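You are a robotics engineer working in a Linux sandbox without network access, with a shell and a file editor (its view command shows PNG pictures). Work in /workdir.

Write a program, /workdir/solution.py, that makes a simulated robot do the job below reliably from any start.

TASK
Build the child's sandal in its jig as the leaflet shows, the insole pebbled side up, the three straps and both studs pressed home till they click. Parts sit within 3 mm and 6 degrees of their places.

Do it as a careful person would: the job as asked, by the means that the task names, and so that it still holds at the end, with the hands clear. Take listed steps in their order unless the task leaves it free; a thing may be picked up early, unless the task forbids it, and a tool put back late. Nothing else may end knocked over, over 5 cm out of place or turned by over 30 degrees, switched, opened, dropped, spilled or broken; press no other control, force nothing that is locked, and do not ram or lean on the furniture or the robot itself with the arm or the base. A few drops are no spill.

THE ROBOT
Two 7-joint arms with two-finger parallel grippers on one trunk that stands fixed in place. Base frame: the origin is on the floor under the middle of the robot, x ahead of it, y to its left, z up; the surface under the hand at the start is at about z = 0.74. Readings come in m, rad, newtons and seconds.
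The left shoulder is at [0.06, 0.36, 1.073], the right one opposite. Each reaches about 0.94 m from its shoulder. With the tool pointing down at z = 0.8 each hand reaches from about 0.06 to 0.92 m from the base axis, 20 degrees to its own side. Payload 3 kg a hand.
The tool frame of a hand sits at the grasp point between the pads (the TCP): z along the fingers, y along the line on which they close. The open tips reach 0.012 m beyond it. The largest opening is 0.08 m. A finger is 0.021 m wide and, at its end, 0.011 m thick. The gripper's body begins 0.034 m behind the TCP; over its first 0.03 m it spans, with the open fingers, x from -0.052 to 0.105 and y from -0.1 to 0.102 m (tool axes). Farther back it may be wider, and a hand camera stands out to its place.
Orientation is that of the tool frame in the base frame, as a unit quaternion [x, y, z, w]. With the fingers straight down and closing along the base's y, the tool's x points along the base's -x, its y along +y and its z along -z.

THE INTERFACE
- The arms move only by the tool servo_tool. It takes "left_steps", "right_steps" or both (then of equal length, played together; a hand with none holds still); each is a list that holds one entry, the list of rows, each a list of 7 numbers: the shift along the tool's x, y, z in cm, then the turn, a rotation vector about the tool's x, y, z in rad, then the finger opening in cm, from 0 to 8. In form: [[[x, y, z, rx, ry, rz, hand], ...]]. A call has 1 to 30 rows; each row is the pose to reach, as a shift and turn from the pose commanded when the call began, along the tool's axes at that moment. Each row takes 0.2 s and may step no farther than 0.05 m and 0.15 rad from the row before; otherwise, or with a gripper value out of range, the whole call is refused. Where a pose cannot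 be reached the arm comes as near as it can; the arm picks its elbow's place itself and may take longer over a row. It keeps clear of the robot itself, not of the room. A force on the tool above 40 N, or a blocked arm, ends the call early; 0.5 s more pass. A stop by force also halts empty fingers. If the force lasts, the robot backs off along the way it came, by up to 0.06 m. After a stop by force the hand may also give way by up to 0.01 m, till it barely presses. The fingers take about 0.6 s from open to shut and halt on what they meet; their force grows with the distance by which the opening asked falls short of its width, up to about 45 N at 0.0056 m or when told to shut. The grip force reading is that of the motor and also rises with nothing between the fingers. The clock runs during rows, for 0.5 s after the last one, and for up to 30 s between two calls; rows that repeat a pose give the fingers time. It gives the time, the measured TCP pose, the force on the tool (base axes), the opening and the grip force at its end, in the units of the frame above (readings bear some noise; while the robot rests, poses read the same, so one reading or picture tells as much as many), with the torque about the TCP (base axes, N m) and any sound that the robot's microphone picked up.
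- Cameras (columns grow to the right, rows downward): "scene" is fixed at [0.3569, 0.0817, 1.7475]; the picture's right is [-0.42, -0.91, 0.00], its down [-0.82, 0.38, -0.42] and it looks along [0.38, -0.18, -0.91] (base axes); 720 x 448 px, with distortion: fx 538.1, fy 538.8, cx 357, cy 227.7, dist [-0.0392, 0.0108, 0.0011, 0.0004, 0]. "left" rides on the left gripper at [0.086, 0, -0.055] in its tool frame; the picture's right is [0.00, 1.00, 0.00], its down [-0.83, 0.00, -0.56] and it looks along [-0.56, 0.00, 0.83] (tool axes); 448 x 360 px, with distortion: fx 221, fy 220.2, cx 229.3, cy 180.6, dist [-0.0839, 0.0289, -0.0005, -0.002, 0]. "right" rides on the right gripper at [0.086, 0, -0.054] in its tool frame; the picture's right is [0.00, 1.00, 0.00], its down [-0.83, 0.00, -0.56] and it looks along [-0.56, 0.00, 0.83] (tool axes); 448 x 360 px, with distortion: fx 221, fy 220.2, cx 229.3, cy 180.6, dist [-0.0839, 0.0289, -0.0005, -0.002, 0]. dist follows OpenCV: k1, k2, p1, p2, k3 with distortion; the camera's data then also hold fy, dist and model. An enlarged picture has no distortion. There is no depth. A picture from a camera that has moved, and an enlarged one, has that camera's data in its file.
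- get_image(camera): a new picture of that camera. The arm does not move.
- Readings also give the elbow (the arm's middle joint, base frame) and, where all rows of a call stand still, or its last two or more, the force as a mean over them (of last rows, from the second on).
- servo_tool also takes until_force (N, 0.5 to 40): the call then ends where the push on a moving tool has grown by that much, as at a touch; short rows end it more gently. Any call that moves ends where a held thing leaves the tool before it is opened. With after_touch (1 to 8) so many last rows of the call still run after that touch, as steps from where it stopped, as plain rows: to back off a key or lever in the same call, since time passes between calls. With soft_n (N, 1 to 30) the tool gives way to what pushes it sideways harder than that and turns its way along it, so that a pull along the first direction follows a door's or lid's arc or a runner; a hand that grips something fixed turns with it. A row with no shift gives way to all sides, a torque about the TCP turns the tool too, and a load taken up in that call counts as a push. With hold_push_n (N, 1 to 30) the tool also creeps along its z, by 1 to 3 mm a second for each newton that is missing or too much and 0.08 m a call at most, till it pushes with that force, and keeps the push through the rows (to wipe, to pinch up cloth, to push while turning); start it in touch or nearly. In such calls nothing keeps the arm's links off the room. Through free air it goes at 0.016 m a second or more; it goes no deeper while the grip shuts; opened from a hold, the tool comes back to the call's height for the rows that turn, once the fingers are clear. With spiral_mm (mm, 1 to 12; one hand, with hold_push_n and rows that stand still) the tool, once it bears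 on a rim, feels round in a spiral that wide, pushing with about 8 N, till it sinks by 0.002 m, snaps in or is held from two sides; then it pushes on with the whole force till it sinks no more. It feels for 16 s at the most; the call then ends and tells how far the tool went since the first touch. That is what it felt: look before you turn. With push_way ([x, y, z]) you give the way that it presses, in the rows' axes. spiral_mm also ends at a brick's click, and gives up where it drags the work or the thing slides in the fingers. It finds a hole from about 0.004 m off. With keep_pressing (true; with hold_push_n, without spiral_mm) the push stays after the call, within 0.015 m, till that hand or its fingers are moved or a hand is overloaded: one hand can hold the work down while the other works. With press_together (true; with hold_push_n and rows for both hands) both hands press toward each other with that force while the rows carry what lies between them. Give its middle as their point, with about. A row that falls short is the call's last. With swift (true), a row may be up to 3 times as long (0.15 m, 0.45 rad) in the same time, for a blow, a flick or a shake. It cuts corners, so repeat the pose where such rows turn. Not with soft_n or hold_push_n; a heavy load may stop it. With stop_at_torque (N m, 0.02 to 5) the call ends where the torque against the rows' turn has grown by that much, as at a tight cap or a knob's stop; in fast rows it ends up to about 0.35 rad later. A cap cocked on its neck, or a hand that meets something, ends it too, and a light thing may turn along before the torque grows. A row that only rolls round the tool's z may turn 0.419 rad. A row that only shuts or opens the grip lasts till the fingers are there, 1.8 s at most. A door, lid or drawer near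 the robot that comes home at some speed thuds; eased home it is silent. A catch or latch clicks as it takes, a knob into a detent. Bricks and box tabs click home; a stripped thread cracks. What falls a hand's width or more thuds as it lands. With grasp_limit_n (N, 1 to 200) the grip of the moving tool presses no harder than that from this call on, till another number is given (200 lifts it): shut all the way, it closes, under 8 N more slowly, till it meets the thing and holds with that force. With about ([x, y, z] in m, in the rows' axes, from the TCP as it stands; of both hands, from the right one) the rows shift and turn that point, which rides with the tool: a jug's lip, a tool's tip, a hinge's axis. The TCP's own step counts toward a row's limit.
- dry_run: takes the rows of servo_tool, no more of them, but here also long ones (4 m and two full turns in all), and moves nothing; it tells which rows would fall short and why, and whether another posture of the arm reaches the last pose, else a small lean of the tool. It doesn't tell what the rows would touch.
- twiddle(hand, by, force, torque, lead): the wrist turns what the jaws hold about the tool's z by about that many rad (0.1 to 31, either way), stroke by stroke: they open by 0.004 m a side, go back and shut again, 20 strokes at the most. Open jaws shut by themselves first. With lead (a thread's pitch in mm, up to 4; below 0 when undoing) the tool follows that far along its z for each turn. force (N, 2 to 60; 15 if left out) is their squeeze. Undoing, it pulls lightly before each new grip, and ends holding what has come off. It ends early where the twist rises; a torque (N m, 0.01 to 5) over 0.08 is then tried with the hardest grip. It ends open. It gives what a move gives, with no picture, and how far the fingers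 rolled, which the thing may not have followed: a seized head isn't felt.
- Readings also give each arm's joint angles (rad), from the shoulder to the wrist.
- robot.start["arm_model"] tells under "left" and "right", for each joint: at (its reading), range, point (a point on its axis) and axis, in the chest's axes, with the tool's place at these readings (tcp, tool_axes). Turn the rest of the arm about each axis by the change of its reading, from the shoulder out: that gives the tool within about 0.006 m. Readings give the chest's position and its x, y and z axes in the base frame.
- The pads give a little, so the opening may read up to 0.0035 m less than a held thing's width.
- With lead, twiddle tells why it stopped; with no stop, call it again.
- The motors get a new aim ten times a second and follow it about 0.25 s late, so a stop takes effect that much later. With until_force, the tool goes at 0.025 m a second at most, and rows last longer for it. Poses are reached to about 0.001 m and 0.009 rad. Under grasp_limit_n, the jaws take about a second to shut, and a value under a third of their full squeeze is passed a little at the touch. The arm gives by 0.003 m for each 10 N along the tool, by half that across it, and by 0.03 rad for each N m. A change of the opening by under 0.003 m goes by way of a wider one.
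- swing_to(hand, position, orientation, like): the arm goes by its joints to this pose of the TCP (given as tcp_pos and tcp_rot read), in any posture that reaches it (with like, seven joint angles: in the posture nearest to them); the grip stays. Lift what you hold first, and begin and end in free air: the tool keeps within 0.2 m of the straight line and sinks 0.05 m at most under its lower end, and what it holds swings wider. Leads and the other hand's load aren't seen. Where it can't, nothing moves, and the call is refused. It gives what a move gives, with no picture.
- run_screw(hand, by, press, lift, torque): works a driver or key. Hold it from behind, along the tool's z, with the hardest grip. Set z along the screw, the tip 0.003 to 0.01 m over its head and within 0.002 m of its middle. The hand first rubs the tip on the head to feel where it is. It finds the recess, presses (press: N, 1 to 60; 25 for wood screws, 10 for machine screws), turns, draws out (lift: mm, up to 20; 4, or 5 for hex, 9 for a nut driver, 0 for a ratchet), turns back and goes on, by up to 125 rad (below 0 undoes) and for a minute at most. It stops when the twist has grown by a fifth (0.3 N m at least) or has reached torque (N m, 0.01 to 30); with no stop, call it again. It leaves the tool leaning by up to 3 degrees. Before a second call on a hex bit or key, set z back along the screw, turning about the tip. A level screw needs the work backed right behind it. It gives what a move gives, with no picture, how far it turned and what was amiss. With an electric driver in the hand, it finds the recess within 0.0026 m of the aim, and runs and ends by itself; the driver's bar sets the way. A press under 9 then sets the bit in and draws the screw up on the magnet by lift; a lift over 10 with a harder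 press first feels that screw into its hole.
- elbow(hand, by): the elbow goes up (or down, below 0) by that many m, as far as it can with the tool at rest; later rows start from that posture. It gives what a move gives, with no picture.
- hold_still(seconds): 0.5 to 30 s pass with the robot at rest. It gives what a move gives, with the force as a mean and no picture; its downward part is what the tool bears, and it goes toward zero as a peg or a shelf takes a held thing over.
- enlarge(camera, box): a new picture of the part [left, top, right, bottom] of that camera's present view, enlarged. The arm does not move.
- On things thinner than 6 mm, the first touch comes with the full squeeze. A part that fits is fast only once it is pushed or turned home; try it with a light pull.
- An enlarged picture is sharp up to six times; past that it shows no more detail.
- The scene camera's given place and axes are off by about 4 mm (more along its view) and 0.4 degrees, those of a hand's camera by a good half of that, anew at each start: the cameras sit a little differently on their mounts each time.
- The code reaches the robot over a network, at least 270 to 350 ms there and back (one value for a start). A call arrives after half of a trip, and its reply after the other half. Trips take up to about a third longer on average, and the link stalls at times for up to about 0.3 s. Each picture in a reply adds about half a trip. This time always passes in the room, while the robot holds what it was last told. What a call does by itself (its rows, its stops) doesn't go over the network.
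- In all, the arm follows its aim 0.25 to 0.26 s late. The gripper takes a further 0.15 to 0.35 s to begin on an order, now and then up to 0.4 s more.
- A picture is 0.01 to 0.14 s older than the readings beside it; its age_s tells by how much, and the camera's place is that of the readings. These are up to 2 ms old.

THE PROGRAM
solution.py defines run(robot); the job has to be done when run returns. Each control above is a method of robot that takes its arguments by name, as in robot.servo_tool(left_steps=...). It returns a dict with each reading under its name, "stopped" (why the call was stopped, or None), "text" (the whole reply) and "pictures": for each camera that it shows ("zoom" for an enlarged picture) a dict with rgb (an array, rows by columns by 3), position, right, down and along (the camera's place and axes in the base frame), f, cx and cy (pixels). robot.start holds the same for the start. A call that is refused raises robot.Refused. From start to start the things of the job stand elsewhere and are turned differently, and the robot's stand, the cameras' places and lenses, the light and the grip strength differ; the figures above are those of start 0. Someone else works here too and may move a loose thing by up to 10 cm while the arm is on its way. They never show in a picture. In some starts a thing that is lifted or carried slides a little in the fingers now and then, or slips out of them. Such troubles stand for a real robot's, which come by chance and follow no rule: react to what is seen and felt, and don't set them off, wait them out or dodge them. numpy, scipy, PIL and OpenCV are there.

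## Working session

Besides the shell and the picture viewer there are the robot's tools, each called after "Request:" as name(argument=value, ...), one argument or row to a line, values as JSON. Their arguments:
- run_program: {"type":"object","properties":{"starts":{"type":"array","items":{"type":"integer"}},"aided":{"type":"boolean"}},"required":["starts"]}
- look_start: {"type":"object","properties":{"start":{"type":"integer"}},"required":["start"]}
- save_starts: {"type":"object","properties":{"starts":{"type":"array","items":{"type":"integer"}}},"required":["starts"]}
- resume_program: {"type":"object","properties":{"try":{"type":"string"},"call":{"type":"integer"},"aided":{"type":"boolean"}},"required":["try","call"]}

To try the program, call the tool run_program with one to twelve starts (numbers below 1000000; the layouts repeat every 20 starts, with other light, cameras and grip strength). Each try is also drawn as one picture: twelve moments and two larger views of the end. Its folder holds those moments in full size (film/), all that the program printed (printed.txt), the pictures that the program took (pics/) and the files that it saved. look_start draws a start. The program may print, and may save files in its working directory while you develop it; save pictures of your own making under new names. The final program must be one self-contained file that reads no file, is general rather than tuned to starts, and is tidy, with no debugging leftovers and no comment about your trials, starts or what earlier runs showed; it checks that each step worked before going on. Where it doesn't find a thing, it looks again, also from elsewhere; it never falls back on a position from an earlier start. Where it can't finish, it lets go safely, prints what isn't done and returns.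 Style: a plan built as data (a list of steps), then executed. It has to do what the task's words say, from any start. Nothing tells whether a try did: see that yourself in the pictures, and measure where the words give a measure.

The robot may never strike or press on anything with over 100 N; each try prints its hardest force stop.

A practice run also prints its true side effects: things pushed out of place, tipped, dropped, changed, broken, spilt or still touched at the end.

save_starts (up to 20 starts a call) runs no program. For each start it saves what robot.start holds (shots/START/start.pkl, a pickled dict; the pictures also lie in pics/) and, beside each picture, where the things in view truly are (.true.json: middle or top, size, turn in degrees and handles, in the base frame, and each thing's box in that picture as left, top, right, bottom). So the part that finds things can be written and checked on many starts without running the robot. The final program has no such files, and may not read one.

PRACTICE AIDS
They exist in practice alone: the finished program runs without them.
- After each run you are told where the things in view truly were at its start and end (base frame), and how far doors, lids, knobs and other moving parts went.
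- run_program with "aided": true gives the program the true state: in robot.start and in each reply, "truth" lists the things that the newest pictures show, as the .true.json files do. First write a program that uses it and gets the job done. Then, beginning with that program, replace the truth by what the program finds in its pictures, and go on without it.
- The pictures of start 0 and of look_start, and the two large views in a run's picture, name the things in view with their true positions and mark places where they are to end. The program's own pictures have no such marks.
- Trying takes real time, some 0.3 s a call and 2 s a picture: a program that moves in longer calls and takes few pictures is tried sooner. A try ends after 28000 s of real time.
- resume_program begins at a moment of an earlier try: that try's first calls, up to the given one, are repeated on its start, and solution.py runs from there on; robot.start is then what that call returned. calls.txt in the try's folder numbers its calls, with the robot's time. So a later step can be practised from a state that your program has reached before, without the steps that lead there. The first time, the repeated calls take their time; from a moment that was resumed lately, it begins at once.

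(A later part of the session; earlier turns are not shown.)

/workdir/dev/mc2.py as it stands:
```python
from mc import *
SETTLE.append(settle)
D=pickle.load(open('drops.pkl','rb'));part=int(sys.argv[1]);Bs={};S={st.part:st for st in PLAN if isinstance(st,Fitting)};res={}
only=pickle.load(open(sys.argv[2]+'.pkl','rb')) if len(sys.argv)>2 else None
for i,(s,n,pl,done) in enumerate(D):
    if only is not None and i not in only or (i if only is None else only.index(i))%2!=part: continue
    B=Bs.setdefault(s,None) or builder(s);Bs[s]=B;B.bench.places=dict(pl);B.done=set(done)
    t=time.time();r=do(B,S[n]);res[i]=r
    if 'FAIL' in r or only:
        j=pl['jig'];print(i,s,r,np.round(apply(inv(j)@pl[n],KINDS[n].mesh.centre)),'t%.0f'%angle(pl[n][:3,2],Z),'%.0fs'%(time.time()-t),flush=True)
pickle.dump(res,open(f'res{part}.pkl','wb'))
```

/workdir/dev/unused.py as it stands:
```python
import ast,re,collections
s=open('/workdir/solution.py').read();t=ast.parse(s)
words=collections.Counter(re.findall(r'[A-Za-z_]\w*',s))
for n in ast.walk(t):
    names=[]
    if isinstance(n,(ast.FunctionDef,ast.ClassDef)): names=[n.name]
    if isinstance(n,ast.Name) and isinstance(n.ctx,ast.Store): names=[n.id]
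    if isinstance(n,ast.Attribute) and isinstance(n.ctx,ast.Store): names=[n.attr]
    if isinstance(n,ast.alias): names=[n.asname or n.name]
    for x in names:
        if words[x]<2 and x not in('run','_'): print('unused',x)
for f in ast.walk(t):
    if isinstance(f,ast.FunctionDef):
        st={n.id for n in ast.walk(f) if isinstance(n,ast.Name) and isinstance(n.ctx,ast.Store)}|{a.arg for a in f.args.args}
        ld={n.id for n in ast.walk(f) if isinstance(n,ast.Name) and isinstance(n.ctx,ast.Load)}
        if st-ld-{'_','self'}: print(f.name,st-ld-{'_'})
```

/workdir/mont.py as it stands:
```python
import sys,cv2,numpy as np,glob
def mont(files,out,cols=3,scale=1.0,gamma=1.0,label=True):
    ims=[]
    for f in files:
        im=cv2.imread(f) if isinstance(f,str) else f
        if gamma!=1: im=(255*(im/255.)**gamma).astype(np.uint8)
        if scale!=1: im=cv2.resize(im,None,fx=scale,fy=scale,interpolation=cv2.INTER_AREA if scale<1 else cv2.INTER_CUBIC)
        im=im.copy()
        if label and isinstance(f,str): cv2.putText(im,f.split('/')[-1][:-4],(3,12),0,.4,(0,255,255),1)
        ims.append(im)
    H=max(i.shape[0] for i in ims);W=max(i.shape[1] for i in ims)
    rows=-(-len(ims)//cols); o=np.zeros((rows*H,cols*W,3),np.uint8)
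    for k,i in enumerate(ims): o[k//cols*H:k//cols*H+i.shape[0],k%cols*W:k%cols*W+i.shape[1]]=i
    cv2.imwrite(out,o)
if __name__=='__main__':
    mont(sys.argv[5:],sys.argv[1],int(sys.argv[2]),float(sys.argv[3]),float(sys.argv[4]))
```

View /workdir/runs/044_start88/film.png

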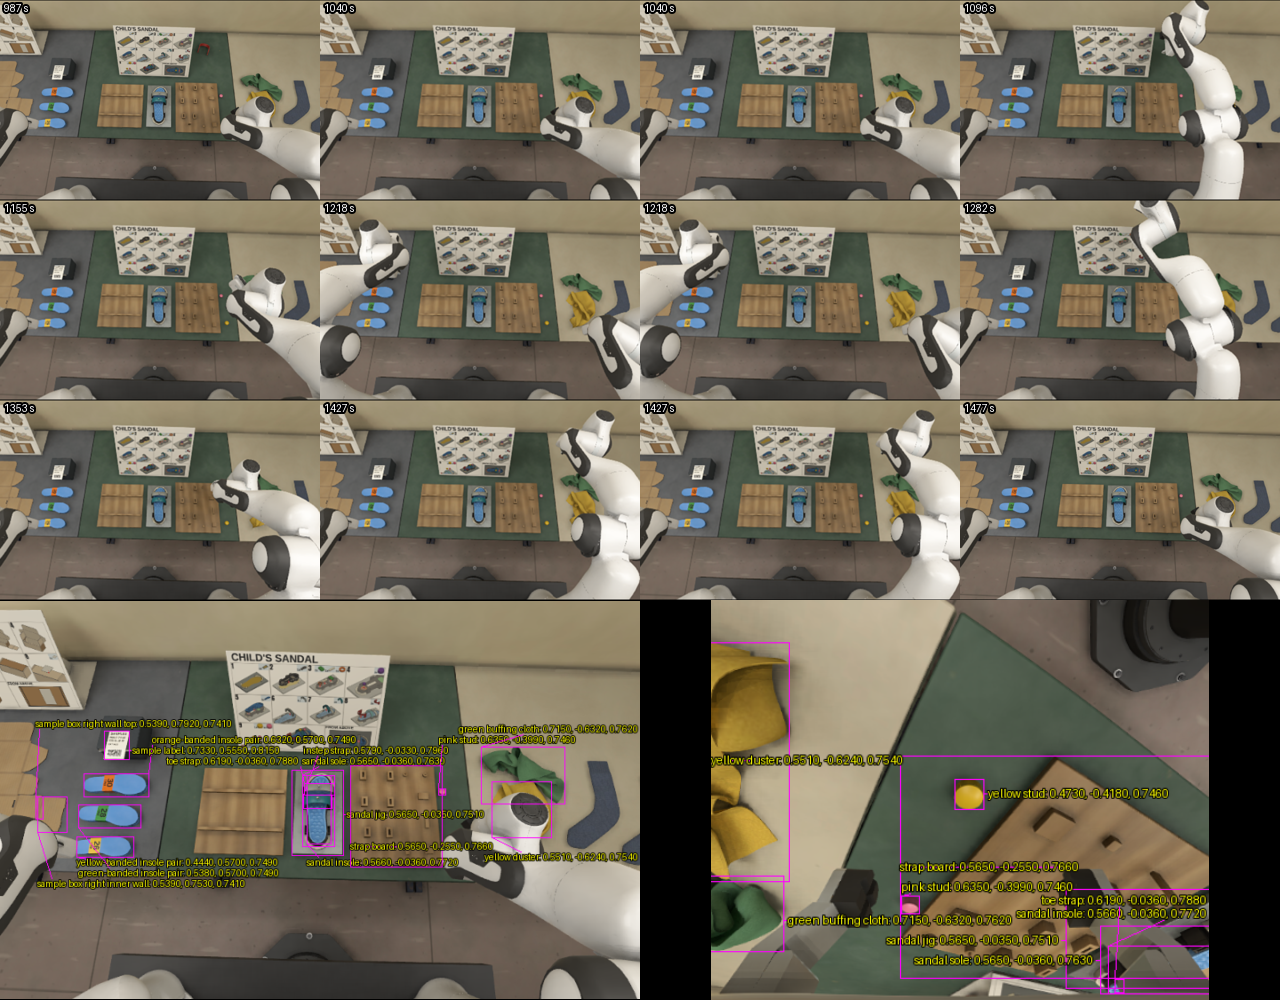

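```bash
cd /workdir && pkill -f mc2.py; cat mk.sh; ./mk.sh final; wc -l solution.py; awk 'length>100' solution.py | wc -l; python3 dev/unused.py; ls src; grep -c FAIL dev/mc0.txt dev/mc1.txt; wc -l dev/mc0.txt dev/mc1.txt
```

```text
#!/bin/bash
cd /workdir; cat src/*.py > solution.py
if [ "$1" != final ]; then cat dev/hooks.py >> solution.py; else sed -i '/^ *self\.note(/d' solution.py; fi
if [ -n "$2" ]; then cat $2 >> solution.py; fi; python3 -c "import solution"
2189 solution.py
0
10_geometry.py
20_shapes.py
30_vision.py
40_arms.py
50_planning.py
60_bench.py
70_building.py
80_plan.py
dev/mc0.txt:4
dev/mc1.txt:4
  47 dev/mc0.txt
  24 dev/mc1.txt
  71 total
```

```bash
cd /workdir && cat src/60_bench.py
```

```text
# ---------------------------------------------------------------- keeping track of the bench

SURE, LIKELY, FAINT = 0.5, 0.25, 0.18
TRAVEL_HEIGHT, CARRY_HEIGHT, CLEARANCE = 85.0, 45.0, 15.0
BENCH_FRONT, BENCH_SIDE = 190.0, 447.0
BOARDS = {"strap board": (0, -220, 0), "sole board": (0, 225, 0)}
CALIBRATION = ((-90, 0, 220, 0), (0, 90, 370, 0), (90, 0, 220, 38), (0, -70, 190, -8),
               (-120, 0, 330, 38))
SURVEY_AREAS = ((-80, -260, 0), (130, -260, 0), (20, 0, 0), (0, 225, 0))
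SEARCH_AREAS = ((0, 0, 0), (-80, -260, 0), (130, -260, 0), (0, 225, 0), (0, -450, 0), (-130, 0, 0),
                (200, -380, 0), (150, 330, 0), (-100, 380, 0))
SEARCH_SHIFTS = ((0, 0, 0), (50, 50, 0), (-50, -50, 0))
JIG_ENDS = ((-88, 0, 0), (88, 0, 0))
BARE_PLATE = [(x, y, 0) for x in (-100, -80, -60, 60, 80, 100) for y in (-56, 56)]
PARTS, CLUTTER = tuple(GRASPS), clutter_mesh()


class Bench:
    """Where things are, and the moves and pictures that keep that up to date."""

    def __init__(self, robot):
        readings = dict(robot.start)
        self.hands = [Hand(robot, readings, side) for side in HANDS]
        self.active = list(self.hands)
        self.places, self.first_seen, self.latest_views, self.snags = {}, {}, [], []
        self.search_shifts = {name: itertools.cycle(SEARCH_SHIFTS) for name in PARTS}

    def shapes(self, *left_out):
        return [(KINDS[name].mesh, at) for name, at in self.places.items() if name not in left_out]

    def relief(self, *left_out):
        clutter = [(CLUTTER, self.places["jig"])] if "jig" in self.places else []
        return Relief(self.shapes(*left_out) + clutter, self.snags)

    def centre(self, name):
        return apply(self.places[name], KINDS[name].mesh.centre)

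    # ------------------------------------------------------------ getting about

    def raised(self, hand, tools, relief):
        """The poses, lifted so far that the hand and its load pass over everything."""
        points = np.vstack([BODY_SKIN[::3], finger_points(min(hand.opening, hand.asked), 8)[::5]])
        if hand.load:
            points = np.vstack([points, apply(hand.load.held, hand.load.kind.mesh.cloud[:300])])
        floor = TABLE + (CARRY_HEIGHT if hand.load else TRAVEL_HEIGHT)
        lift = np.maximum(CLEARANCE - relief.headroom(tools, points, 18),
                          floor - apply(tools, points)[..., 2].min(1))
        tools = tools.copy()
        tools[:, 2, 3] += np.maximum(lift, 0)
        return tools

    def glide(self, hand, target, detour=True):
        """Goes up, and over to the lowest safe point above the target."""
        relief = self.relief()
        start, end = self.raised(hand, np.array([hand.aim, target]), relief)
        postures = hand.arm.solve(np.array([start, end]))[0]
        if np.abs(postures[0] - hand.posture).max() > 0.6:
            postures[0] = hand.posture
        path = hand.arm.forward(np.linspace(*postures, 40))[0]
        extra = max(0, (self.raised(hand, path, relief) - path)[:, 2, 3].max() - 4)
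        if extra > 70 and detour:
            self.glide(hand, hand.halfway, False)
            return self.glide(hand, target, False)
        start, high = shift(z=extra) @ start, shift(z=extra) @ end
        if start[2, 3] > hand.aim[2, 3] + 3:
            hand.move(start, step=25)
        if not hand.swing(high, postures[1]):
            if detour:
                self.glide(hand, hand.halfway, False)
                return self.glide(hand, target, False)
            hand.move(*(shift(z=extra + 10) @ path[::3]), high, step=30)
        if extra > 3 and hand.feel(end, 10, 5):
            raise Trouble(f"the {hand.side} hand met something")

    def travel(self, hand, target):
        """Like glide, once the other hand is out of the way."""
        for other in self.active:
            if other is not hand:
                self.glide(other, other.park)
        self.active = [hand]
        return self.glide(hand, target)

    # ------------------------------------------------------------ looking

    def vantage(self, point, distance, earlier=(), hands=None, name=None, pitches=(0, -20, 35)):
        """Brings a camera to a free, easy place to see a point from, unlike those of the earlier
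        views and with the named thing in plain sight. Gives the hand, if one can."""
        relief, choices = self.relief(), []
        marks = apply(self.places[name], KINDS[name].mesh.cloud[:25]) if name else point[None]
        slants = np.array([33, 22, 44, 54])
        for pitch, hand in itertools.product(pitches, hands or self.hands):
            if pitch != pitches[0] and min(choice[0] for choice in choices) < 7:
                break
            mount = hand.camera.stated_mount[:3, 3]
            tools = np.array([pose(point) @ turn(Z, azimuth) @ DOWN @ turn(Y, pitch)
                              @ pose(apply(turn(Y, -slant), -distance * Z) - mount)
                              for azimuth in range(0, 360, 30) for slant in slants])
            tools = self.raised(hand, tools, relief)
            postures, strain = hand.arm.solve(tools)
            eyes = apply(tools, mount[None])[:, 0]
            cost = strain + 3 * np.linalg.norm(eyes - point, axis=1) / distance
            cost += np.tile(np.abs(slants - pitch - 33) / 12, 12) + 1.5 * (hand not in self.active)
            cost += 0.25 * np.abs(postures - hand.posture).max(1)
            for view in earlier:
                cost += np.clip(90 - angle(tools[:, :3, 1], view.tool[:3, 1]), 0, 90) / 22
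            for k in np.argsort(cost)[:12]:
                hidden = np.zeros(len(marks), bool)
                for mesh, at in self.shapes(name) if name else ():
                    hidden |= mesh.hides(apply(inv(at), eyes[k]), apply(inv(at), marks), 1.5)
                choices.append((cost[k] + 5 * hidden.mean(), hand, tools[k]))
        cost, hand, tool = min(choices, key=lambda choice: choice[0])
        if not np.isfinite(cost):
            return None
        self.travel(hand, tool)
        if hand.asked < 70:
            hand.set_fingers(80)
        return hand

    def look_twice(self, point, radius, earlier=(), name=None, distance=None):
        views = list(earlier)
        for _ in range(2):
            hand = self.vantage(point, distance or 160 + radius, views, name=name)
            views += [hand.look(point, radius)] if hand else []
        return views[len(earlier):]

    def supported(self, name, at, relief):
        """Whether a thing at this pose rests on something, and not inside the table."""
        mesh = KINDS[name].mesh
        return (apply(at, mesh.points)[:, 2].min() > TABLE - 3
                and relief.headroom(at[None], np.vstack([mesh.points, mesh.cloud]), 3)[0] < 4)

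    def inset(self, points):
        """How far points lie within the front and side edges of the bench."""
        if "jig" not in self.places:
            return np.full(points.shape[:-1], np.inf)
        local = apply(inv(self.places["jig"]), points)
        return np.minimum(local[..., 0] + BENCH_FRONT, BENCH_SIDE - np.abs(local[..., 1]))

    def guesses(self, kind, views, covered, tumbled, rejected):
        """Places where a thing may lie, each with the views that show it, the most likely first."""
        scored = []
        for spot in likely_spots(kind, views, covered, self.inset):
            showing = [view for view in views
                       if view.inside(view.project(spot), 10) and view.unhidden(spot[None], ())[0]]
            showing = sorted(showing, key=lambda view: pixel_size(view, spot))[:3]
            if showing and all(np.linalg.norm((spot - place)[:2]) > 20 for place in rejected):
                score = silhouette_search(kind, showing, spot, tumbled, 1)[0][0]
                score *= min(1, 0.7 * len(showing)) * (1 if self.inset(spot) > -30 else 0.5)
                scored.append((score, spot, showing))
        return [guess[1:] for guess in sorted(scored, key=lambda guess: -guess[0])]

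    def sightings(self, name, views, rejected=()):
        """Fits of a thing at the likely places in the views, the best first."""
        kind, others, relief, fits = KINDS[name], self.shapes(name), self.relief(name), []
        covered = self.shapes(name, *BOARDS) if kind.colour in ("grey", "steel", "black") else []
        searches = [(kind, covered, False), (kind, covered, True)]
        if kind.rim:
            searches.append((kind.rim, self.shapes(name, "jig", "sole", *BOARDS), True))
        for look, hidden, tumbled in searches:
            for spot, showing in self.guesses(look, views, hidden, tumbled, rejected)[:3]:
                fit = recognise(kind, showing, spot, others, tumbled)
                if self.supported(name, fit.pose, relief):
                    if fit.grade >= SURE and len(showing) > 1:
                        return [fit]
                    fits.append(fit)
        return sorted(fits, key=lambda fit: -fit.grade)

    def find_jig(self):
        """Finds the jig and the leaflet behind it, and measures both cameras' mounts on the jig."""
        jig, views, fits = KINDS["jig"], [], []
        for x, y in ((480, 170), (580, 230), (400, 300)):
            for hand, side in zip(self.hands, (1, -1)):
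                self.glide(hand, shift(x, side * y, 1040) @ turn(Z, -15 * side) @ DOWN)
                views.append(hand.look())
            fits = [fit for fit in self.sightings("jig", views) if fit.grade > LIKELY]
            if fits:
                break
        if not fits:
            raise Trouble("the jig is not in sight")
        self.places["jig"] = fits[0].pose
        starts = [shift(*self.centre("jig")[:2] + (x, y), TABLE) @ turn(Z, yaw)
                  for x in (170, 205, 240) for y in (-54, -18, 18, 54) for yaw in (-11, 0, 11)]
        fits = [fit_at_rest(KINDS["leaflet"], at, views) for at in starts]
        self.places["leaflet"] = best_of(*fits).pose
        for hand in self.hands:
            views = []
            for x, y, distance, pitch in CALIBRATION:
                point = self.centre("jig") + (x, y, 0)
                if self.vantage(point, distance, views[-4:], [hand], pitches=[pitch]):
                    views += [hand.look(end, 50) for end in apply(self.places["jig"], JIG_ENDS)]
            starts = [self.places["jig"] @ turn(Z, a) for a in (0, 180)]
            start = max((fit_at_rest(jig, at, views[2::3]) for at in starts), key=lambda f: f.grade)
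            fit = refine(jig, start.pose, views, (), SLIDING, COARSE + FINE[2:], hand.camera)
            if np.median([grade or 0 for grade in fit.grades]) < SURE:
                raise Trouble(f"the {hand.side} camera shows no clear jig")
            self.places["jig"] = fit.pose
            hand.camera.balance(views, apply(fit.pose, BARE_PLATE))

    def survey(self):
        """Measures the leaflet's stand again, and finds the boards and, roughly, every part."""
        jig, views, doubtful = self.places["jig"], [], {}
        for area in apply(jig, SURVEY_AREAS)[::-1 if self.active[0].side == "left" else 1]:
            views += self.look_twice(area, 230, distance=320)
        starts = [shift(y=y) @ self.places["leaflet"] for y in (0, -25, 25)]
        fits = [fit_at_rest(KINDS["leaflet"], at, views) for at in starts]
        self.places["leaflet"] = best_of(*fits).pose
        for name, place in BOARDS.items():
            spot = apply(jig, place)
            near = sorted(views, key=lambda v: np.linalg.norm(v.project(spot) - v.size / 2))
            self.places[name] = recognise(KINDS[name], near[:4], spot).pose
        for name in sorted(PARTS, key=lambda name: KINDS[name].colour == "grey"):
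            fits = self.sightings(name, views)
            if fits and fits[0].grade > LIKELY:
                self.places[name] = fits[0].pose
            if not fits or fits[0].grade < SURE:
                doubtful[name] = fits[:4]
        self.look_for([name for name, fits in doubtful.items() if not self.confirm(name, fits, [])])

    def look_for(self, names):
        """Examines things that are not needed yet, so that the hands can keep clear of them."""
        for name in names:
            try:
                self.examine(name)
            except Trouble as trouble:
                print(f"For now, {trouble}.")

    def measure(self, name, earlier=()):
        """Fits a thing to two close pictures of its last known place. Tells whether it is there."""
        kind, others = KINDS[name], self.shapes(name)
        views = self.look_twice(self.centre(name), kind.mesh.radius + 14, earlier, name=name)
        self.latest_views = views
        if not views:
            return False
        fit = fit_at_rest(kind, self.places[name], views, others)
        for tumbled in (False, True):
            if fit.grade < SURE + 0.15 or not (fit.level or tumbled):
                fit = best_of(fit, recognise(kind, views, self.centre(name), others, tumbled))
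        there = fit.grade >= SURE and self.supported(name, fit.pose, self.relief(name))
        if there:
            self.places[name] = fit.pose
            self.first_seen.setdefault(name, self.centre(name))
        return there

    def confirm(self, name, fits, rejected):
        """Measures a thing at each of the fits in turn, till it is found at one. Adds the places
        where it is not to the rejected ones."""
        for fit in fits:
            centre = apply(fit.pose, KINDS[name].mesh.centre)
            if fit.grade > FAINT and all(np.linalg.norm(centre - place) > 10 for place in rejected):
                self.places[name] = fit.pose
                if self.measure(name):
                    return True
                rejected.append(centre)
        self.places.pop(name, None)
        return False

    def examine(self, name):
        """Measures a thing; if it isn't where it was, searches ever more of the bench for it. A
        repeated search looks from other places."""
        if name in self.places and (self.measure(name) or self.measure(name, self.latest_views)):
            return
        areas = [self.centre(name)] if name in self.places else []
        areas += list(apply(self.places["jig"], SEARCH_AREAS) + next(self.search_shifts[name]))
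        rejected = []
        self.places.pop(name, None)
        for area in areas:
            views = self.look_twice(area, 220, distance=300)
            if self.confirm(name, self.sightings(name, views, rejected)[:2], rejected):
                return
        raise Trouble(f"the {name} is nowhere in sight")
```

```bash
cd /workdir && cp solution.py dev/final_045.py && md5sum solution.py && grep -n "note(\|truth\|open(" solution.py | head; ps aux | grep python | head -5
```

```text
e06d02b9ad47ddece323da57b8b8115c  solution.py
agent    10544  0.0  0.0   4320  2672 ?        S    05:50   0:00 grep python
```

Request:
run_program(
  starts=[92,93,94,95,96,97,98,99,100,101],
)

```text
start 92: the program ran to its end; ended at 817 s after 464 calls; force stops 0; side effects: none; picture: runs/045_start92/film.png
truly, at the start (base frame, m): sandal jig middle [0.615, -0.035, 0.751], turned -90.0 degrees; sandal sole middle [0.654, 0.123, 0.769], turned -92.0 degrees; heel ring middle [0.506, -0.342, 0.76], turned -90.0 degrees; heel core middle [0.496, -0.282, 0.76], turned -90.0 degrees; shank middle [0.586, -0.342, 0.76], turned -90.0 degrees; ball cushion middle [0.663, -0.338, 0.76], turned -90.0 degrees; sandal insole middle [0.657, 0.248, 0.762], turned -92.0 degrees; toe strap middle [0.651, -0.225, 0.774], turned -66.0 degrees; instep strap middle [0.733, -0.419, 0.774], turned -176.0 degrees; heel strap middle [0.502, -0.426, 0.752], turned 112.0 degrees; pink stud middle [0.58, -0.216, 0.754], turned 101.0 degrees; yellow stud middle [0.767, -0.323, 0.752], turned -175.0 degrees; sole board middle [0.655, 0.184, 0.749], turned -92.0 degrees; strap board middle [0.611, -0.252, 0.766], turned -90.0 degrees; sandal leaflet middle [0.924, -0.037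, 0.873], turned -95.0 degrees
truly, at the end (base frame, m): sandal jig middle [0.615, -0.035, 0.751], turned -90.0 degrees; sandal sole middle [0.614, -0.036, 0.763], turned -90.0 degrees; sandal insole middle [0.615, -0.036, 0.772], turned -91.0 degrees; toe strap middle [0.668, -0.036, 0.788], turned -90.0 degrees; instep strap middle [0.628, -0.034, 0.796], turned -91.0 degrees; heel strap middle [0.535, -0.034, 0.791], turned -90.0 degrees; pink stud middle [0.668, -0.036, 0.814], turned 98.0 degrees; yellow stud middle [0.628, -0.034, 0.83], turned 167.0 degrees; green-banded insole pair middle [0.588, 0.57, 0.749], turned 178.0 degrees; yellow duster middle [0.601, -0.624, 0.754]; sample box right inner wall middle [0.589, 0.753, 0.741], turned to 0.0 degrees (shut 90.0, open 0.0); orange-banded insole pair middle [0.682, 0.57, 0.749], turned -178.0 degrees; sample box right front ear middle [0.498, 0.847, 0.741], turned to -0.0 degrees (shut 90.0, open 0.0); sample box right wall top middle [0.589, 0.792, 0.741], turned to 0.0 degrees (shut 90.0, open 0.0); sample box right outer wall middle [0.589, 0.832, 0.741], turned to -0.0 degrees (shut 90.0, open 0.0); sample label middle [0.783, 0.555, 0.815], turned -90.0 degrees
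truly, parts that move: sample box right inner wall turns from 90 (shut) to 0 (open) degrees: 0 at the start, 0 to 0 on the way, 0 at the end; sample box right front ear turns from 90 (shut) to 0 (open) degrees: -0 at the start, -0 to -0 on the way, -0 at the end; sample box right wall top turns from 90 (shut) to 0 (open) degrees: 0 at the start, 0 to 0 on the way, 0 at the end; sample box right outer wall turns from 90 (shut) to 0 (open) degrees: -0 at the start, -0 to -0 on the way, -0 at the end
pink stud: the pink stud has moved; looking again.
The sandal is built.

start 93: the program ran to its end; ended at 956 s after 523 calls; force stops 0; side effects: none; picture: runs/045_start93/film.png
truly, at the start (base frame, m): sandal jig middle [0.615, 0.065, 0.751], turned -90.0 degrees; sandal sole middle [0.681, 0.236, 0.77], turned -87.0 degrees; heel ring middle [0.51, -0.245, 0.76], turned -90.0 degrees; heel core middle [0.5, -0.185, 0.76], turned -90.0 degrees; shank middle [0.59, -0.245, 0.76], turned -90.0 degrees; ball cushion middle [0.667, -0.24, 0.76], turned -90.0 degrees; sandal insole middle [0.628, 0.349, 0.762], turned -92.0 degrees; toe strap middle [0.879, -0.256, 0.766], turned 4.0 degrees; instep strap middle [0.74, -0.185, 0.779], turned 148.0 degrees; heel strap middle [0.658, -0.335, 0.752], turned 83.0 degrees; pink stud middle [0.598, -0.186, 0.754], turned -130.0 degrees; yellow stud middle [0.656, -0.174, 0.754], turned -21.0 degrees; strap board middle [0.615, -0.155, 0.766], turned -90.0 degrees; sole board middle [0.626, 0.285, 0.749], turned -92.0 degrees; yellow duster middle [0.601, -0.524, 0.754]
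truly, at the end (base frame, m): sandal jig middle [0.615, 0.065, 0.751], turned -90.0 degrees; sandal sole middle [0.615, 0.064, 0.763], turned -89.0 degrees; ball cushion middle [0.662, 0.065, 0.764], turned -89.0 degrees; sandal insole middle [0.615, 0.065, 0.772], turned -89.0 degrees; toe strap middle [0.669, 0.065, 0.788], turned 91.0 degrees; instep strap middle [0.629, 0.067, 0.796], turned 91.0 degrees; heel strap middle [0.536, 0.065, 0.791], turned -89.0 degrees; pink stud middle [0.669, 0.065, 0.814], turned -18.0 degrees; yellow stud middle [0.629, 0.067, 0.83], turned 41.0 degrees; yellow-banded insole pair middle [0.494, 0.67, 0.749], turned -177.0 degrees; yellow duster middle [0.601, -0.524, 0.754]; green-banded insole pair middle [0.588, 0.67, 0.749], turned 178.0 degrees; orange-banded insole pair middle [0.682, 0.67, 0.749], turned -178.0 degrees; sole board middle [0.626, 0.285, 0.749], turned -92.0 degrees
The sandal is built.

start 94: the program ran to its end; ended at 846 s after 457 calls; force stops 0; side effects: none; picture: runs/045_start94/film.png
truly, at the start (base frame, m): sandal jig middle [0.615, 0.015, 0.751], turned -90.0 degrees; sandal sole middle [0.552, 0.171, 0.766], turned 103.0 degrees; heel ring middle [0.51, -0.295, 0.76], turned -90.0 degrees; heel core middle [0.5, -0.235, 0.76], turned -90.0 degrees; shank middle [0.59, -0.295, 0.76], turned -90.0 degrees; ball cushion middle [0.667, -0.29, 0.76], turned -90.0 degrees; sandal insole middle [0.629, 0.3, 0.762], turned -86.0 degrees; toe strap middle [0.591, -0.087, 0.774], turned 9.0 degrees; instep strap middle [0.793, -0.36, 0.774], turned 154.0 degrees; heel strap middle [0.489, -0.103, 0.757], turned 148.0 degrees; pink stud middle [0.613, -0.21, 0.754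], turned 157.0 degrees; yellow stud middle [0.552, -0.355, 0.746], turned -69.0 degrees; sole board middle [0.634, 0.236, 0.749], turned -86.0 degrees; strap board middle [0.615, -0.205, 0.766], turned -90.0 degrees; yellow duster middle [0.601, -0.574, 0.754]; green-banded insole pair middle [0.588, 0.62, 0.749], turned 178.0 degrees
truly, at the end (base frame, m): sandal jig middle [0.615, 0.015, 0.751], turned -90.0 degrees; sandal sole middle [0.614, 0.014, 0.763], turned -90.0 degrees; sandal insole middle [0.615, 0.015, 0.772], turned -90.0 degrees; toe strap middle [0.668, 0.014, 0.788], turned -90.0 degrees; instep strap middle [0.629, 0.017, 0.796], turned 89.0 degrees; heel strap middle [0.535, 0.016, 0.791], turned -90.0 degrees; pink stud middle [0.668, 0.014, 0.814], turned 151.0 degrees; yellow stud middle [0.629, 0.017, 0.83], turned 6.0 degrees; yellow-banded insole pair middle [0.494, 0.62, 0.749], turned -177.0 degrees; yellow duster middle [0.601, -0.574, 0.754]; green-banded insole pair middle [0.588, 0.62, 0.749], turned 178.0 degrees; orange-banded insole pair middle [0.682, 0.62, 0.749], turned -178.0 degrees; sample label middle [0.783, 0.605, 0.815], turned -90.0 degrees
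The sandal is built.

start 95: the program ran to its end; ended at 851 s after 498 calls; force stops 0; side effects: none; picture: runs/045_start95/film.png
truly, at the start (base frame, m): sandal jig middle [0.665, 0.015, 0.751], turned -90.0 degrees; sandal sole middle [0.645, 0.182, 0.769], turned -86.0 degrees; heel ring middle [0.574, -0.287, 0.76], turned -91.0 degrees; heel core middle [0.565, -0.227, 0.76], turned -91.0 degrees; shank middle [0.654, -0.288, 0.76], turned -91.0 degrees; ball cushion middle [0.731, -0.284, 0.76], turned -91.0 degrees; sandal insole middle [0.635, 0.307, 0.762], turned -86.0 degrees; toe strap middle [0.852, -0.223, 0.77], turned -177.0 degrees; instep strap middle [0.596, -0.378, 0.774], turned 140.0 degrees; heel strap middle [0.874, -0.293, 0.752], turned -119.0 degrees; pink stud middle [0.714, -0.223, 0.754], turned 35.0 degrees; yellow stud middle [0.641, -0.138, 0.754], turned 84.0 degrees; sole board middle [0.64, 0.243, 0.749], turned -86.0 degrees; strap board middle [0.68, -0.198, 0.766], turned -91.0 degrees; sandal leaflet middle [0.954, 0.039, 0.873], turned -90.0 degrees; yellow duster middle [0.651, -0.574, 0.754]
truly, at the end (base frame, m): sandal jig middle [0.665, 0.015, 0.751], turned -90.0 degrees; sandal sole middle [0.664, 0.014, 0.763], turned -90.0 degrees; sandal insole middle [0.664, 0.014, 0.772], turned -90.0 degrees; toe strap middle [0.718, 0.013, 0.788], turned -90.0 degrees; instep strap middle [0.678, 0.016, 0.796], turned 90.0 degrees; heel strap middle [0.585, 0.015, 0.791], turned -90.0 degrees; pink stud middle [0.718, 0.013, 0.814], turned -33.0 degrees; yellow stud middle [0.678, 0.016, 0.83], turned -53.0 degrees; yellow-banded insole pair middle [0.544, 0.62, 0.749], turned -177.0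 degrees; yellow duster middle [0.651, -0.574, 0.754]; green-banded insole pair middle [0.638, 0.62, 0.749], turned 178.0 degrees; orange-banded insole pair middle [0.732, 0.62, 0.749], turned -178.0 degrees; sample box right inner wall middle [0.639, 0.803, 0.741], turned to 0.0 degrees (shut 90.0, open 0.0)
truly, parts that move: sample box right inner wall turns from 90 (shut) to 0 (open) degrees: 0 at the start, 0 to 0 on the way, 0 at the end
sole: the left hand was stopped (stopped (left hand): the held thing left the tool; the commanded pose is now the measured one); looking again.
The sandal is built.

start 96: the program ran to its end; ended at 801 s after 454 calls; force stops 0; side effects: none; picture: runs/045_start96/film.png
truly, at the start (base frame, m): sandal jig middle [0.715, 0.065, 0.751], turned -90.0 degrees; sandal sole middle [0.721, 0.234, 0.769], turned -88.0 degrees; heel ring middle [0.61, -0.245, 0.76], turned -90.0 degrees; heel core middle [0.6, -0.185, 0.76], turned -90.0 degrees; shank middle [0.69, -0.245, 0.76], turned -90.0 degrees; ball cushion middle [0.767, -0.24, 0.76], turned -90.0 degrees; sandal insole middle [0.716, 0.359, 0.762], turned -88.0 degrees; toe strap middle [0.587, -0.101, 0.774], turned 119.0 degrees; instep strap middle [0.742, -0.054, 0.782], turned -150.0 degrees; heel strap middle [0.67, -0.187, 0.76], turned -72.0 degrees; pink stud middle [0.9, -0.226, 0.746], turned 134.0 degrees; yellow stud middle [0.86, -0.302, 0.746], turned -137.0 degrees; sole board middle [0.718, 0.294, 0.749], turned -88.0 degrees; strap board middle [0.715, -0.155, 0.766], turned -90.0 degrees
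truly, at the end (base frame, m): sandal jig middle [0.715, 0.065, 0.751], turned -90.0 degrees; sandal sole middle [0.714, 0.065, 0.763], turned -90.0 degrees; ball cushion middle [0.76, 0.065, 0.764], turned -90.0 degrees; sandal insole middle [0.714, 0.065, 0.772], turned -90.0 degrees; toe strap middle [0.768, 0.065, 0.788], turned 90.0 degrees; instep strap middle [0.728, 0.067, 0.796], turned -90.0 degrees; heel strap middle [0.635, 0.066, 0.791], turned -90.0 degrees; pink stud middle [0.768, 0.065, 0.814], turned 148.0 degrees; yellow stud middle [0.728, 0.067, 0.83], turned -79.0 degrees; yellow-banded insole pair middle [0.594, 0.669, 0.749], turned -177.0 degrees; yellow duster middle [0.7, -0.524, 0.754]; green-banded insole pair middle [0.688, 0.67, 0.749], turned 178.0 degrees
The sandal is built.

start 97: the program ran to its end; ended at 916 s after 522 calls; force stops 0; side effects: none; picture: runs/045_start97/film.png
truly, at the start (base frame, m): sandal jig middle [0.715, 0.015, 0.751], turned -90.0 degrees; sandal sole middle [0.739, 0.177, 0.769], turned -86.0 degrees; heel ring middle [0.604, -0.295, 0.76], turned -89.0 degrees; heel core middle [0.593, -0.235, 0.76], turned -89.0 degrees; shank middle [0.684, -0.293, 0.76], turned -89.0 degrees; ball cushion middle [0.761, -0.286, 0.76], turned -89.0 degrees; sandal insole middle [0.73, 0.302, 0.762], turned -86.0 degrees; toe strap middle [0.93, -0.244, 0.766], turned 29.0 degrees; instep strap middle [0.73, -0.093, 0.782], turned 11.0 degrees; heel strap middle [0.627, -0.154, 0.779], turned -89.0 degrees; pink stud middle [0.778, -0.137, 0.754], turned -77.0 degrees; yellow stud middle [0.88, -0.339, 0.746], turned 2.0 degrees; sole board middle [0.735, 0.238, 0.749], turned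 -86.0 degrees; strap board middle [0.707, -0.203, 0.766], turned -89.0 degrees
truly, at the end (base frame, m): sandal jig middle [0.715, 0.015, 0.751], turned -90.0 degrees; sandal sole middle [0.715, 0.014, 0.763], turned -90.0 degrees; sandal insole middle [0.714, 0.014, 0.772], turned -90.0 degrees; toe strap middle [0.769, 0.014, 0.788], turned 90.0 degrees; instep strap middle [0.729, 0.016, 0.796], turned 90.0 degrees; heel strap middle [0.636, 0.015, 0.791], turned -90.0 degrees; pink stud middle [0.769, 0.014, 0.814], turned 150.0 degrees; yellow stud middle [0.729, 0.016, 0.83], turned 22.0 degrees; yellow-banded insole pair middle [0.594, 0.62, 0.749], turned -177.0 degrees; green-banded insole pair middle [0.688, 0.62, 0.749], turned 178.0 degrees; yellow duster middle [0.701, -0.574, 0.754]
core: the fingers met something by the core; looking again.
The sandal is built.

start 98: the program ran to its end; ended at 919 s after 514 calls; force stops 0; side effects: none; picture: runs/045_start98/film.png
truly, at the start (base frame, m): sandal jig middle [0.765, -0.035, 0.751], turned -90.0 degrees; sandal sole middle [0.75, 0.117, 0.769], turned -90.0 degrees; heel ring middle [0.658, -0.34, 0.76], turned -93.0 degrees; heel core middle [0.651, -0.279, 0.76], turned -93.0 degrees; shank middle [0.738, -0.343, 0.76], turned -93.0 degrees; ball cushion middle [0.815, -0.342, 0.76], turned -93.0 degrees; sandal insole middle [0.751, 0.243, 0.762], turned -90.0 degrees; toe strap middle [0.865, -0.193, 0.774], turned -98.0 degrees; instep strap middle [0.78, -0.241, 0.782], turned 161.0 degrees; heel strap middle [0.768, -0.153, 0.763], turned 92.0 degrees; pink stud middle [0.85, -0.42, 0.746], turned -114.0 degrees; yellow stud middle [0.748, -0.391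, 0.746], turned 143.0 degrees; sole board middle [0.75, 0.178, 0.749], turned -90.0 degrees
truly, at the end (base frame, m): sandal jig middle [0.765, -0.035, 0.751], turned -90.0 degrees; sandal sole middle [0.764, -0.036, 0.763], turned -90.0 degrees; sandal insole middle [0.765, -0.036, 0.772], turned -90.0 degrees; toe strap middle [0.818, -0.036, 0.788], turned -90.0 degrees; instep strap middle [0.778, -0.033, 0.796], turned 90.0 degrees; heel strap middle [0.685, -0.035, 0.791], turned -90.0 degrees; pink stud middle [0.818, -0.036, 0.814], turned -129.0 degrees; yellow stud middle [0.778, -0.033, 0.83], turned -102.0 degrees; yellow-banded insole pair middle [0.644, 0.57, 0.749], turned -177.0 degrees; green-banded insole pair middle [0.738, 0.57, 0.749], turned 178.0 degrees
insole: the left hand was stopped (stopped (left hand): the held thing left the tool; the commanded pose is now the measured one); looking again.
The sandal is built.

start 99: the program ran to its end; ended at 913 s after 505 calls; force stops 0; side effects: none; picture: runs/045_start99/film.png
truly, at the start (base frame, m): sandal jig middle [0.665, 0.015, 0.751], turned -90.0 degrees; sandal sole middle [0.657, 0.171, 0.769], turned 106.0 degrees; heel ring middle [0.56, -0.295, 0.76], turned -90.0 degrees; heel core middle [0.55, -0.235, 0.76], turned -90.0 degrees; shank middle [0.64, -0.295, 0.76], turned -90.0 degrees; ball cushion middle [0.717, -0.29, 0.76], turned -90.0 degrees; sandal insole middle [0.687, 0.301, 0.762], turned -90.0 degrees; toe strap middle [0.781, -0.186, 0.774], turned 56.0 degrees; instep strap middle [0.672, -0.371, 0.774], turned -100.0 degrees; heel strap middle [0.54, -0.12, 0.771], turned 41.0 degrees; pink stud middle [0.508, -0.206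, 0.751], turned 90.0 degrees; yellow stud middle [0.759, -0.067, 0.751], turned -20.0 degrees; strap board middle [0.665, -0.205, 0.766], turned -90.0 degrees; sole board middle [0.688, 0.237, 0.749], turned -90.0 degrees; yellow duster middle [0.651, -0.574, 0.754]
truly, at the end (base frame, m): sandal jig middle [0.665, 0.015, 0.751], turned -90.0 degrees; sandal sole middle [0.664, 0.015, 0.763], turned -89.0 degrees; sandal insole middle [0.665, 0.016, 0.772], turned -89.0 degrees; toe strap middle [0.718, 0.016, 0.788], turned 91.0 degrees; instep strap middle [0.678, 0.018, 0.796], turned -89.0 degrees; heel strap middle [0.585, 0.016, 0.791], turned -90.0 degrees; pink stud middle [0.718, 0.016, 0.814], turned -86.0 degrees; yellow stud middle [0.678, 0.018, 0.83], turned 136.0 degrees; yellow-banded insole pair middle [0.544, 0.62, 0.749], turned -177.0 degrees; yellow duster middle [0.651, -0.574, 0.754]; green-banded insole pair middle [0.638, 0.62, 0.749], turned 178.0 degrees; orange-banded insole pair middle [0.732, 0.62, 0.749], turned -178.0 degrees; sample box right inner wall middle [0.639, 0.803, 0.741], turned to 0.0 degrees (shut 90.0, open 0.0)
truly, parts that move: sample box right inner wall turns from 90 (shut) to 0 (open) degrees: 0 at the start, 0 to 0 on the way, 0 at the end
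yellow stud: the fingers met something by the yellow stud; looking again.
The sandal is built.

start 100: the program ran to its end; ended at 818 s after 445 calls; force stops 0; side effects: none; picture: runs/045_start100/film.png
truly, at the start (base frame, m): sandal jig middle [0.765, 0.015, 0.751], turned -90.0 degrees; sandal sole middle [0.703, 0.195, 0.769], turned -76.0 degrees; heel ring middle [0.66, -0.295, 0.76], turned -90.0 degrees; heel core middle [0.65, -0.235, 0.76], turned -90.0 degrees; shank middle [0.74, -0.295, 0.76], turned -90.0 degrees; ball cushion middle [0.817, -0.29, 0.76], turned -90.0 degrees; sandal insole middle [0.761, 0.314, 0.762], turned -85.0 degrees; toe strap middle [0.692, -0.181, 0.774], turned -99.0 degrees; instep strap middle [0.883, -0.276, 0.782], turned 115.0 degrees; heel strap middle [0.637, -0.368, 0.752], turned -105.0 degrees; pink stud middle [0.937, -0.291, 0.746], turned -13.0 degrees; yellow stud middle [0.74, -0.135, 0.754], turned 86.0 degrees; strap board middle [0.765, -0.205, 0.766], turned -90.0 degrees; sole board middle [0.766, 0.25, 0.749], turned -85.0 degrees
truly, at the end (base frame, m): sandal jig middle [0.765, 0.015, 0.751], turned -90.0 degrees; sandal sole middle [0.764, 0.014, 0.763], turned -90.0 degrees; heel ring middle [0.696, 0.014, 0.764], turned 73.0 degrees; heel core middle [0.696, 0.013, 0.764], turned -19.0 degrees; shank middle [0.749, 0.018, 0.764], turned 90.0 degrees; ball cushion middle [0.81, 0.013, 0.764], turned -91.0 degrees; sandal insole middle [0.764, 0.014, 0.772], turned -90.0 degrees; toe strap middle [0.818, 0.014, 0.788], turned -90.0 degrees; instep strap middle [0.778, 0.016, 0.796], turned 90.0 degrees; heel strap middle [0.685, 0.015, 0.791], turned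 -90.0 degrees; pink stud middle [0.818, 0.014, 0.814], turned -12.0 degrees; yellow stud middle [0.778, 0.016, 0.83], turned 155.0 degrees; yellow-banded insole pair middle [0.644, 0.619, 0.749], turned -177.0 degrees; green-banded insole pair middle [0.738, 0.62, 0.749], turned 178.0 degrees; yellow duster middle [0.75, -0.574, 0.754]
The sandal is built.

start 101: the program ran to its end; ended at 1150 s after 601 calls; force stops 0; side effects: none; picture: runs/045_start101/film.png
truly, at the start (base frame, m): sandal jig middle [0.665, -0.035, 0.751], turned -90.0 degrees; sandal sole middle [0.654, 0.162, 0.769], turned 83.0 degrees; heel ring middle [0.56, -0.345, 0.76], turned -90.0 degrees; heel core middle [0.55, -0.285, 0.76], turned -90.0 degrees; shank middle [0.64, -0.345, 0.76], turned -90.0 degrees; ball cushion middle [0.717, -0.34, 0.76], turned -90.0 degrees; sandal insole middle [0.69, 0.261, 0.762], turned -96.0 degrees; toe strap middle [0.64, -0.271, 0.774], turned -8.0 degrees; instep strap middle [0.626, -0.166, 0.782], turned 51.0 degrees; heel strap middle [0.642, -0.434, 0.752], turned 4.0 degrees; pink stud middle [0.525, -0.181, 0.754], turned -95.0 degrees; yellow stud middle [0.882, -0.323, 0.746], turned 118.0 degrees; sole board middle [0.683, 0.197, 0.749], turned -96.0 degrees; strap board middle [0.665, -0.255, 0.766], turned -90.0 degrees; yellow duster middle [0.651, -0.624, 0.754]
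truly, at the end (base frame, m): sandal jig middle [0.665, -0.035, 0.751], turned -90.0 degrees; sandal sole middle [0.664, -0.035, 0.763], turned -90.0 degrees; ball cushion middle [0.71, -0.035, 0.764], turned -90.0 degrees; sandal insole middle [0.664, -0.035, 0.772], turned -90.0 degrees; toe strap middle [0.718, -0.035, 0.788], turned 90.0 degrees; instep strap middle [0.678, -0.032, 0.796], turned 90.0 degrees; heel strap middle [0.585, -0.034, 0.791], turned -90.0 degrees; pink stud middle [0.718, -0.035, 0.814], turned 112.0 degrees; yellow stud middle [0.678, -0.032, 0.83], turned -132.0 degrees; yellow-banded insole pair middle [0.544, 0.57, 0.749], turned -177.0 degrees; green-banded insole pair middle [0.638, 0.57, 0.749], turned 178.0 degrees; yellow duster middle [0.651, -0.624, 0.754]; sample box right inner wall middle [0.639, 0.753, 0.741], turned to 0.0 degrees (shut 90.0, open 0.0); sample box right front ear middle [0.548, 0.847, 0.741], turned to -0.0 degrees (shut 90.0, open 0.0); orange-banded insole pair middle [0.732, 0.57, 0.749], turned -178.0 degrees
truly, parts that move: sample box right inner wall turns from 90 (shut) to 0 (open) degrees: 0 at the start, 0 to 0 on the way, 0 at the end; sample box right front ear turns from 90 (shut) to 0 (open) degrees: -0 at the start, -0 to -0 on the way, -0 at the end
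heel strap: the right hand was stopped (stopped (right hand): the held thing left the tool; the commanded pose is now the measured one); looking again.
heel strap: the heel strap has slid too far in the fingers; looking again.
yellow stud: the fingers did not close on the yellow stud; looking again.
The sandal is built.
```

```bash
cd /workdir && cat dev/chk.py && python3 dev/chk.py 045; ls -la pics/chk_*.png
```

```text
import sys,glob,json,numpy as np,os
sys.path.insert(0,'/workdir')
from mont import mont
run=sys.argv[1]
sel=[]
for r in sorted(glob.glob(f'/workdir/runs/{run}_start*'),key=lambda s:int(s.split('start')[-1])):
    rows=[]
    for j in sorted(glob.glob(r+'/pics/*zoom.json'),key=lambda s:int(os.path.basename(s).split('_')[0])):
        d=json.load(open(j));p=np.array(d['position']);a=np.array(d['along'])
        ray=a+np.array(d['right'])*(224-d['cx'])/d['f']+np.array(d['down'])*(180-d['cy'])/d['f']
        t=(0.772-p[2])/ray[2];h=p+t*ray
        rows.append((int(os.path.basename(j).split('_')[0]),d['f'],h,np.linalg.norm(h-p),j))
    last=rows[-1]
    # the final check's view gives the sole's centre
    cands=[x for x in rows if abs(x[3]-.23)<.012 and x[0]>100]
    ref=cands[-1][2]
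    c=[x for x in cands if np.linalg.norm(x[2]-ref)<.012 and 250<x[1]<420]
    print(os.path.basename(r),[(x[0],round(x[1]),round(x[3],3)) for x in c])
    sel.append((r,c))
import cv2
ims=[];fin=[]
for r,c in sel:
    k=[x for x in c]
    for lst,xs in ((ims,k[-4:-2]),(fin,k[-2:])):
        for x in xs:
            im=cv2.imread(x[4][:-4]+'png');cv2.putText(im,r.split('_')[-1]+' #'+str(x[0]),(3,16),0,.55,(0,255,255),2);lst.append(im)
mont(ims,'/workdir/pics/chk_a.png',4,1.0);mont(fin,'/workdir/pics/chk_b.png',4,1.0)
045_start92 [(252, 340, np.float64(0.231)), (254, 340, np.float64(0.231)), (511, 340, np.float64(0.23)), (513, 339, np.float64(0.23))]
045_start93 [(256, 340, np.float64(0.231)), (258, 340, np.float64(0.231)), (571, 340, np.float64(0.232)), (573, 340, np.float64(0.231))]
045_start94 [(272, 342, np.float64(0.231)), (274, 340, np.float64(0.231)), (503, 342, np.float64(0.232)), (505, 339, np.float64(0.231))]
045_start95 [(314, 342, np.float64(0.231)), (316, 342, np.float64(0.232)), (544, 342, np.float64(0.231)), (546, 340, np.float64(0.231))]
045_start96 [(250, 340, np.float64(0.23)), (252, 339, np.float64(0.231)), (500, 340, np.float64(0.23)), (502, 340, np.float64(0.231))]
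045_start97 [(314, 342, np.float64(0.232)), (317, 340, np.float64(0.231)), (571, 340, np.float64(0.231)), (573, 340, np.float64(0.231))]
045_start98 [(251, 340, np.float64(0.231)), (253, 340, np.float64(0.231)), (562, 339, np.float64(0.231)), (564, 340, np.float64(0.231))]
045_start99 [(248, 339, np.float64(0.231)), (250, 340, np.float64(0.231)), (553, 340, np.float64(0.231)), (555, 340, np.float64(0.231))]
045_start100 [(245, 342, np.float64(0.231)), (248, 340, np.float64(0.231)), (490, 340, np.float64(0.231)), (493, 340, np.float64(0.231))]
045_start101 [(277, 340, np.float64(0.231)), (279, 340, np.float64(0.231)), (651, 340, np.float64(0.231)), (653, 340, np.float64(0.232))]
-rw-r--r-- 1 agent agent 4532048 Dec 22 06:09 pics/chk_a.png
-rw-r--r-- 1 agent agent 4712099 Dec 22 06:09 pics/chk_b.png
```

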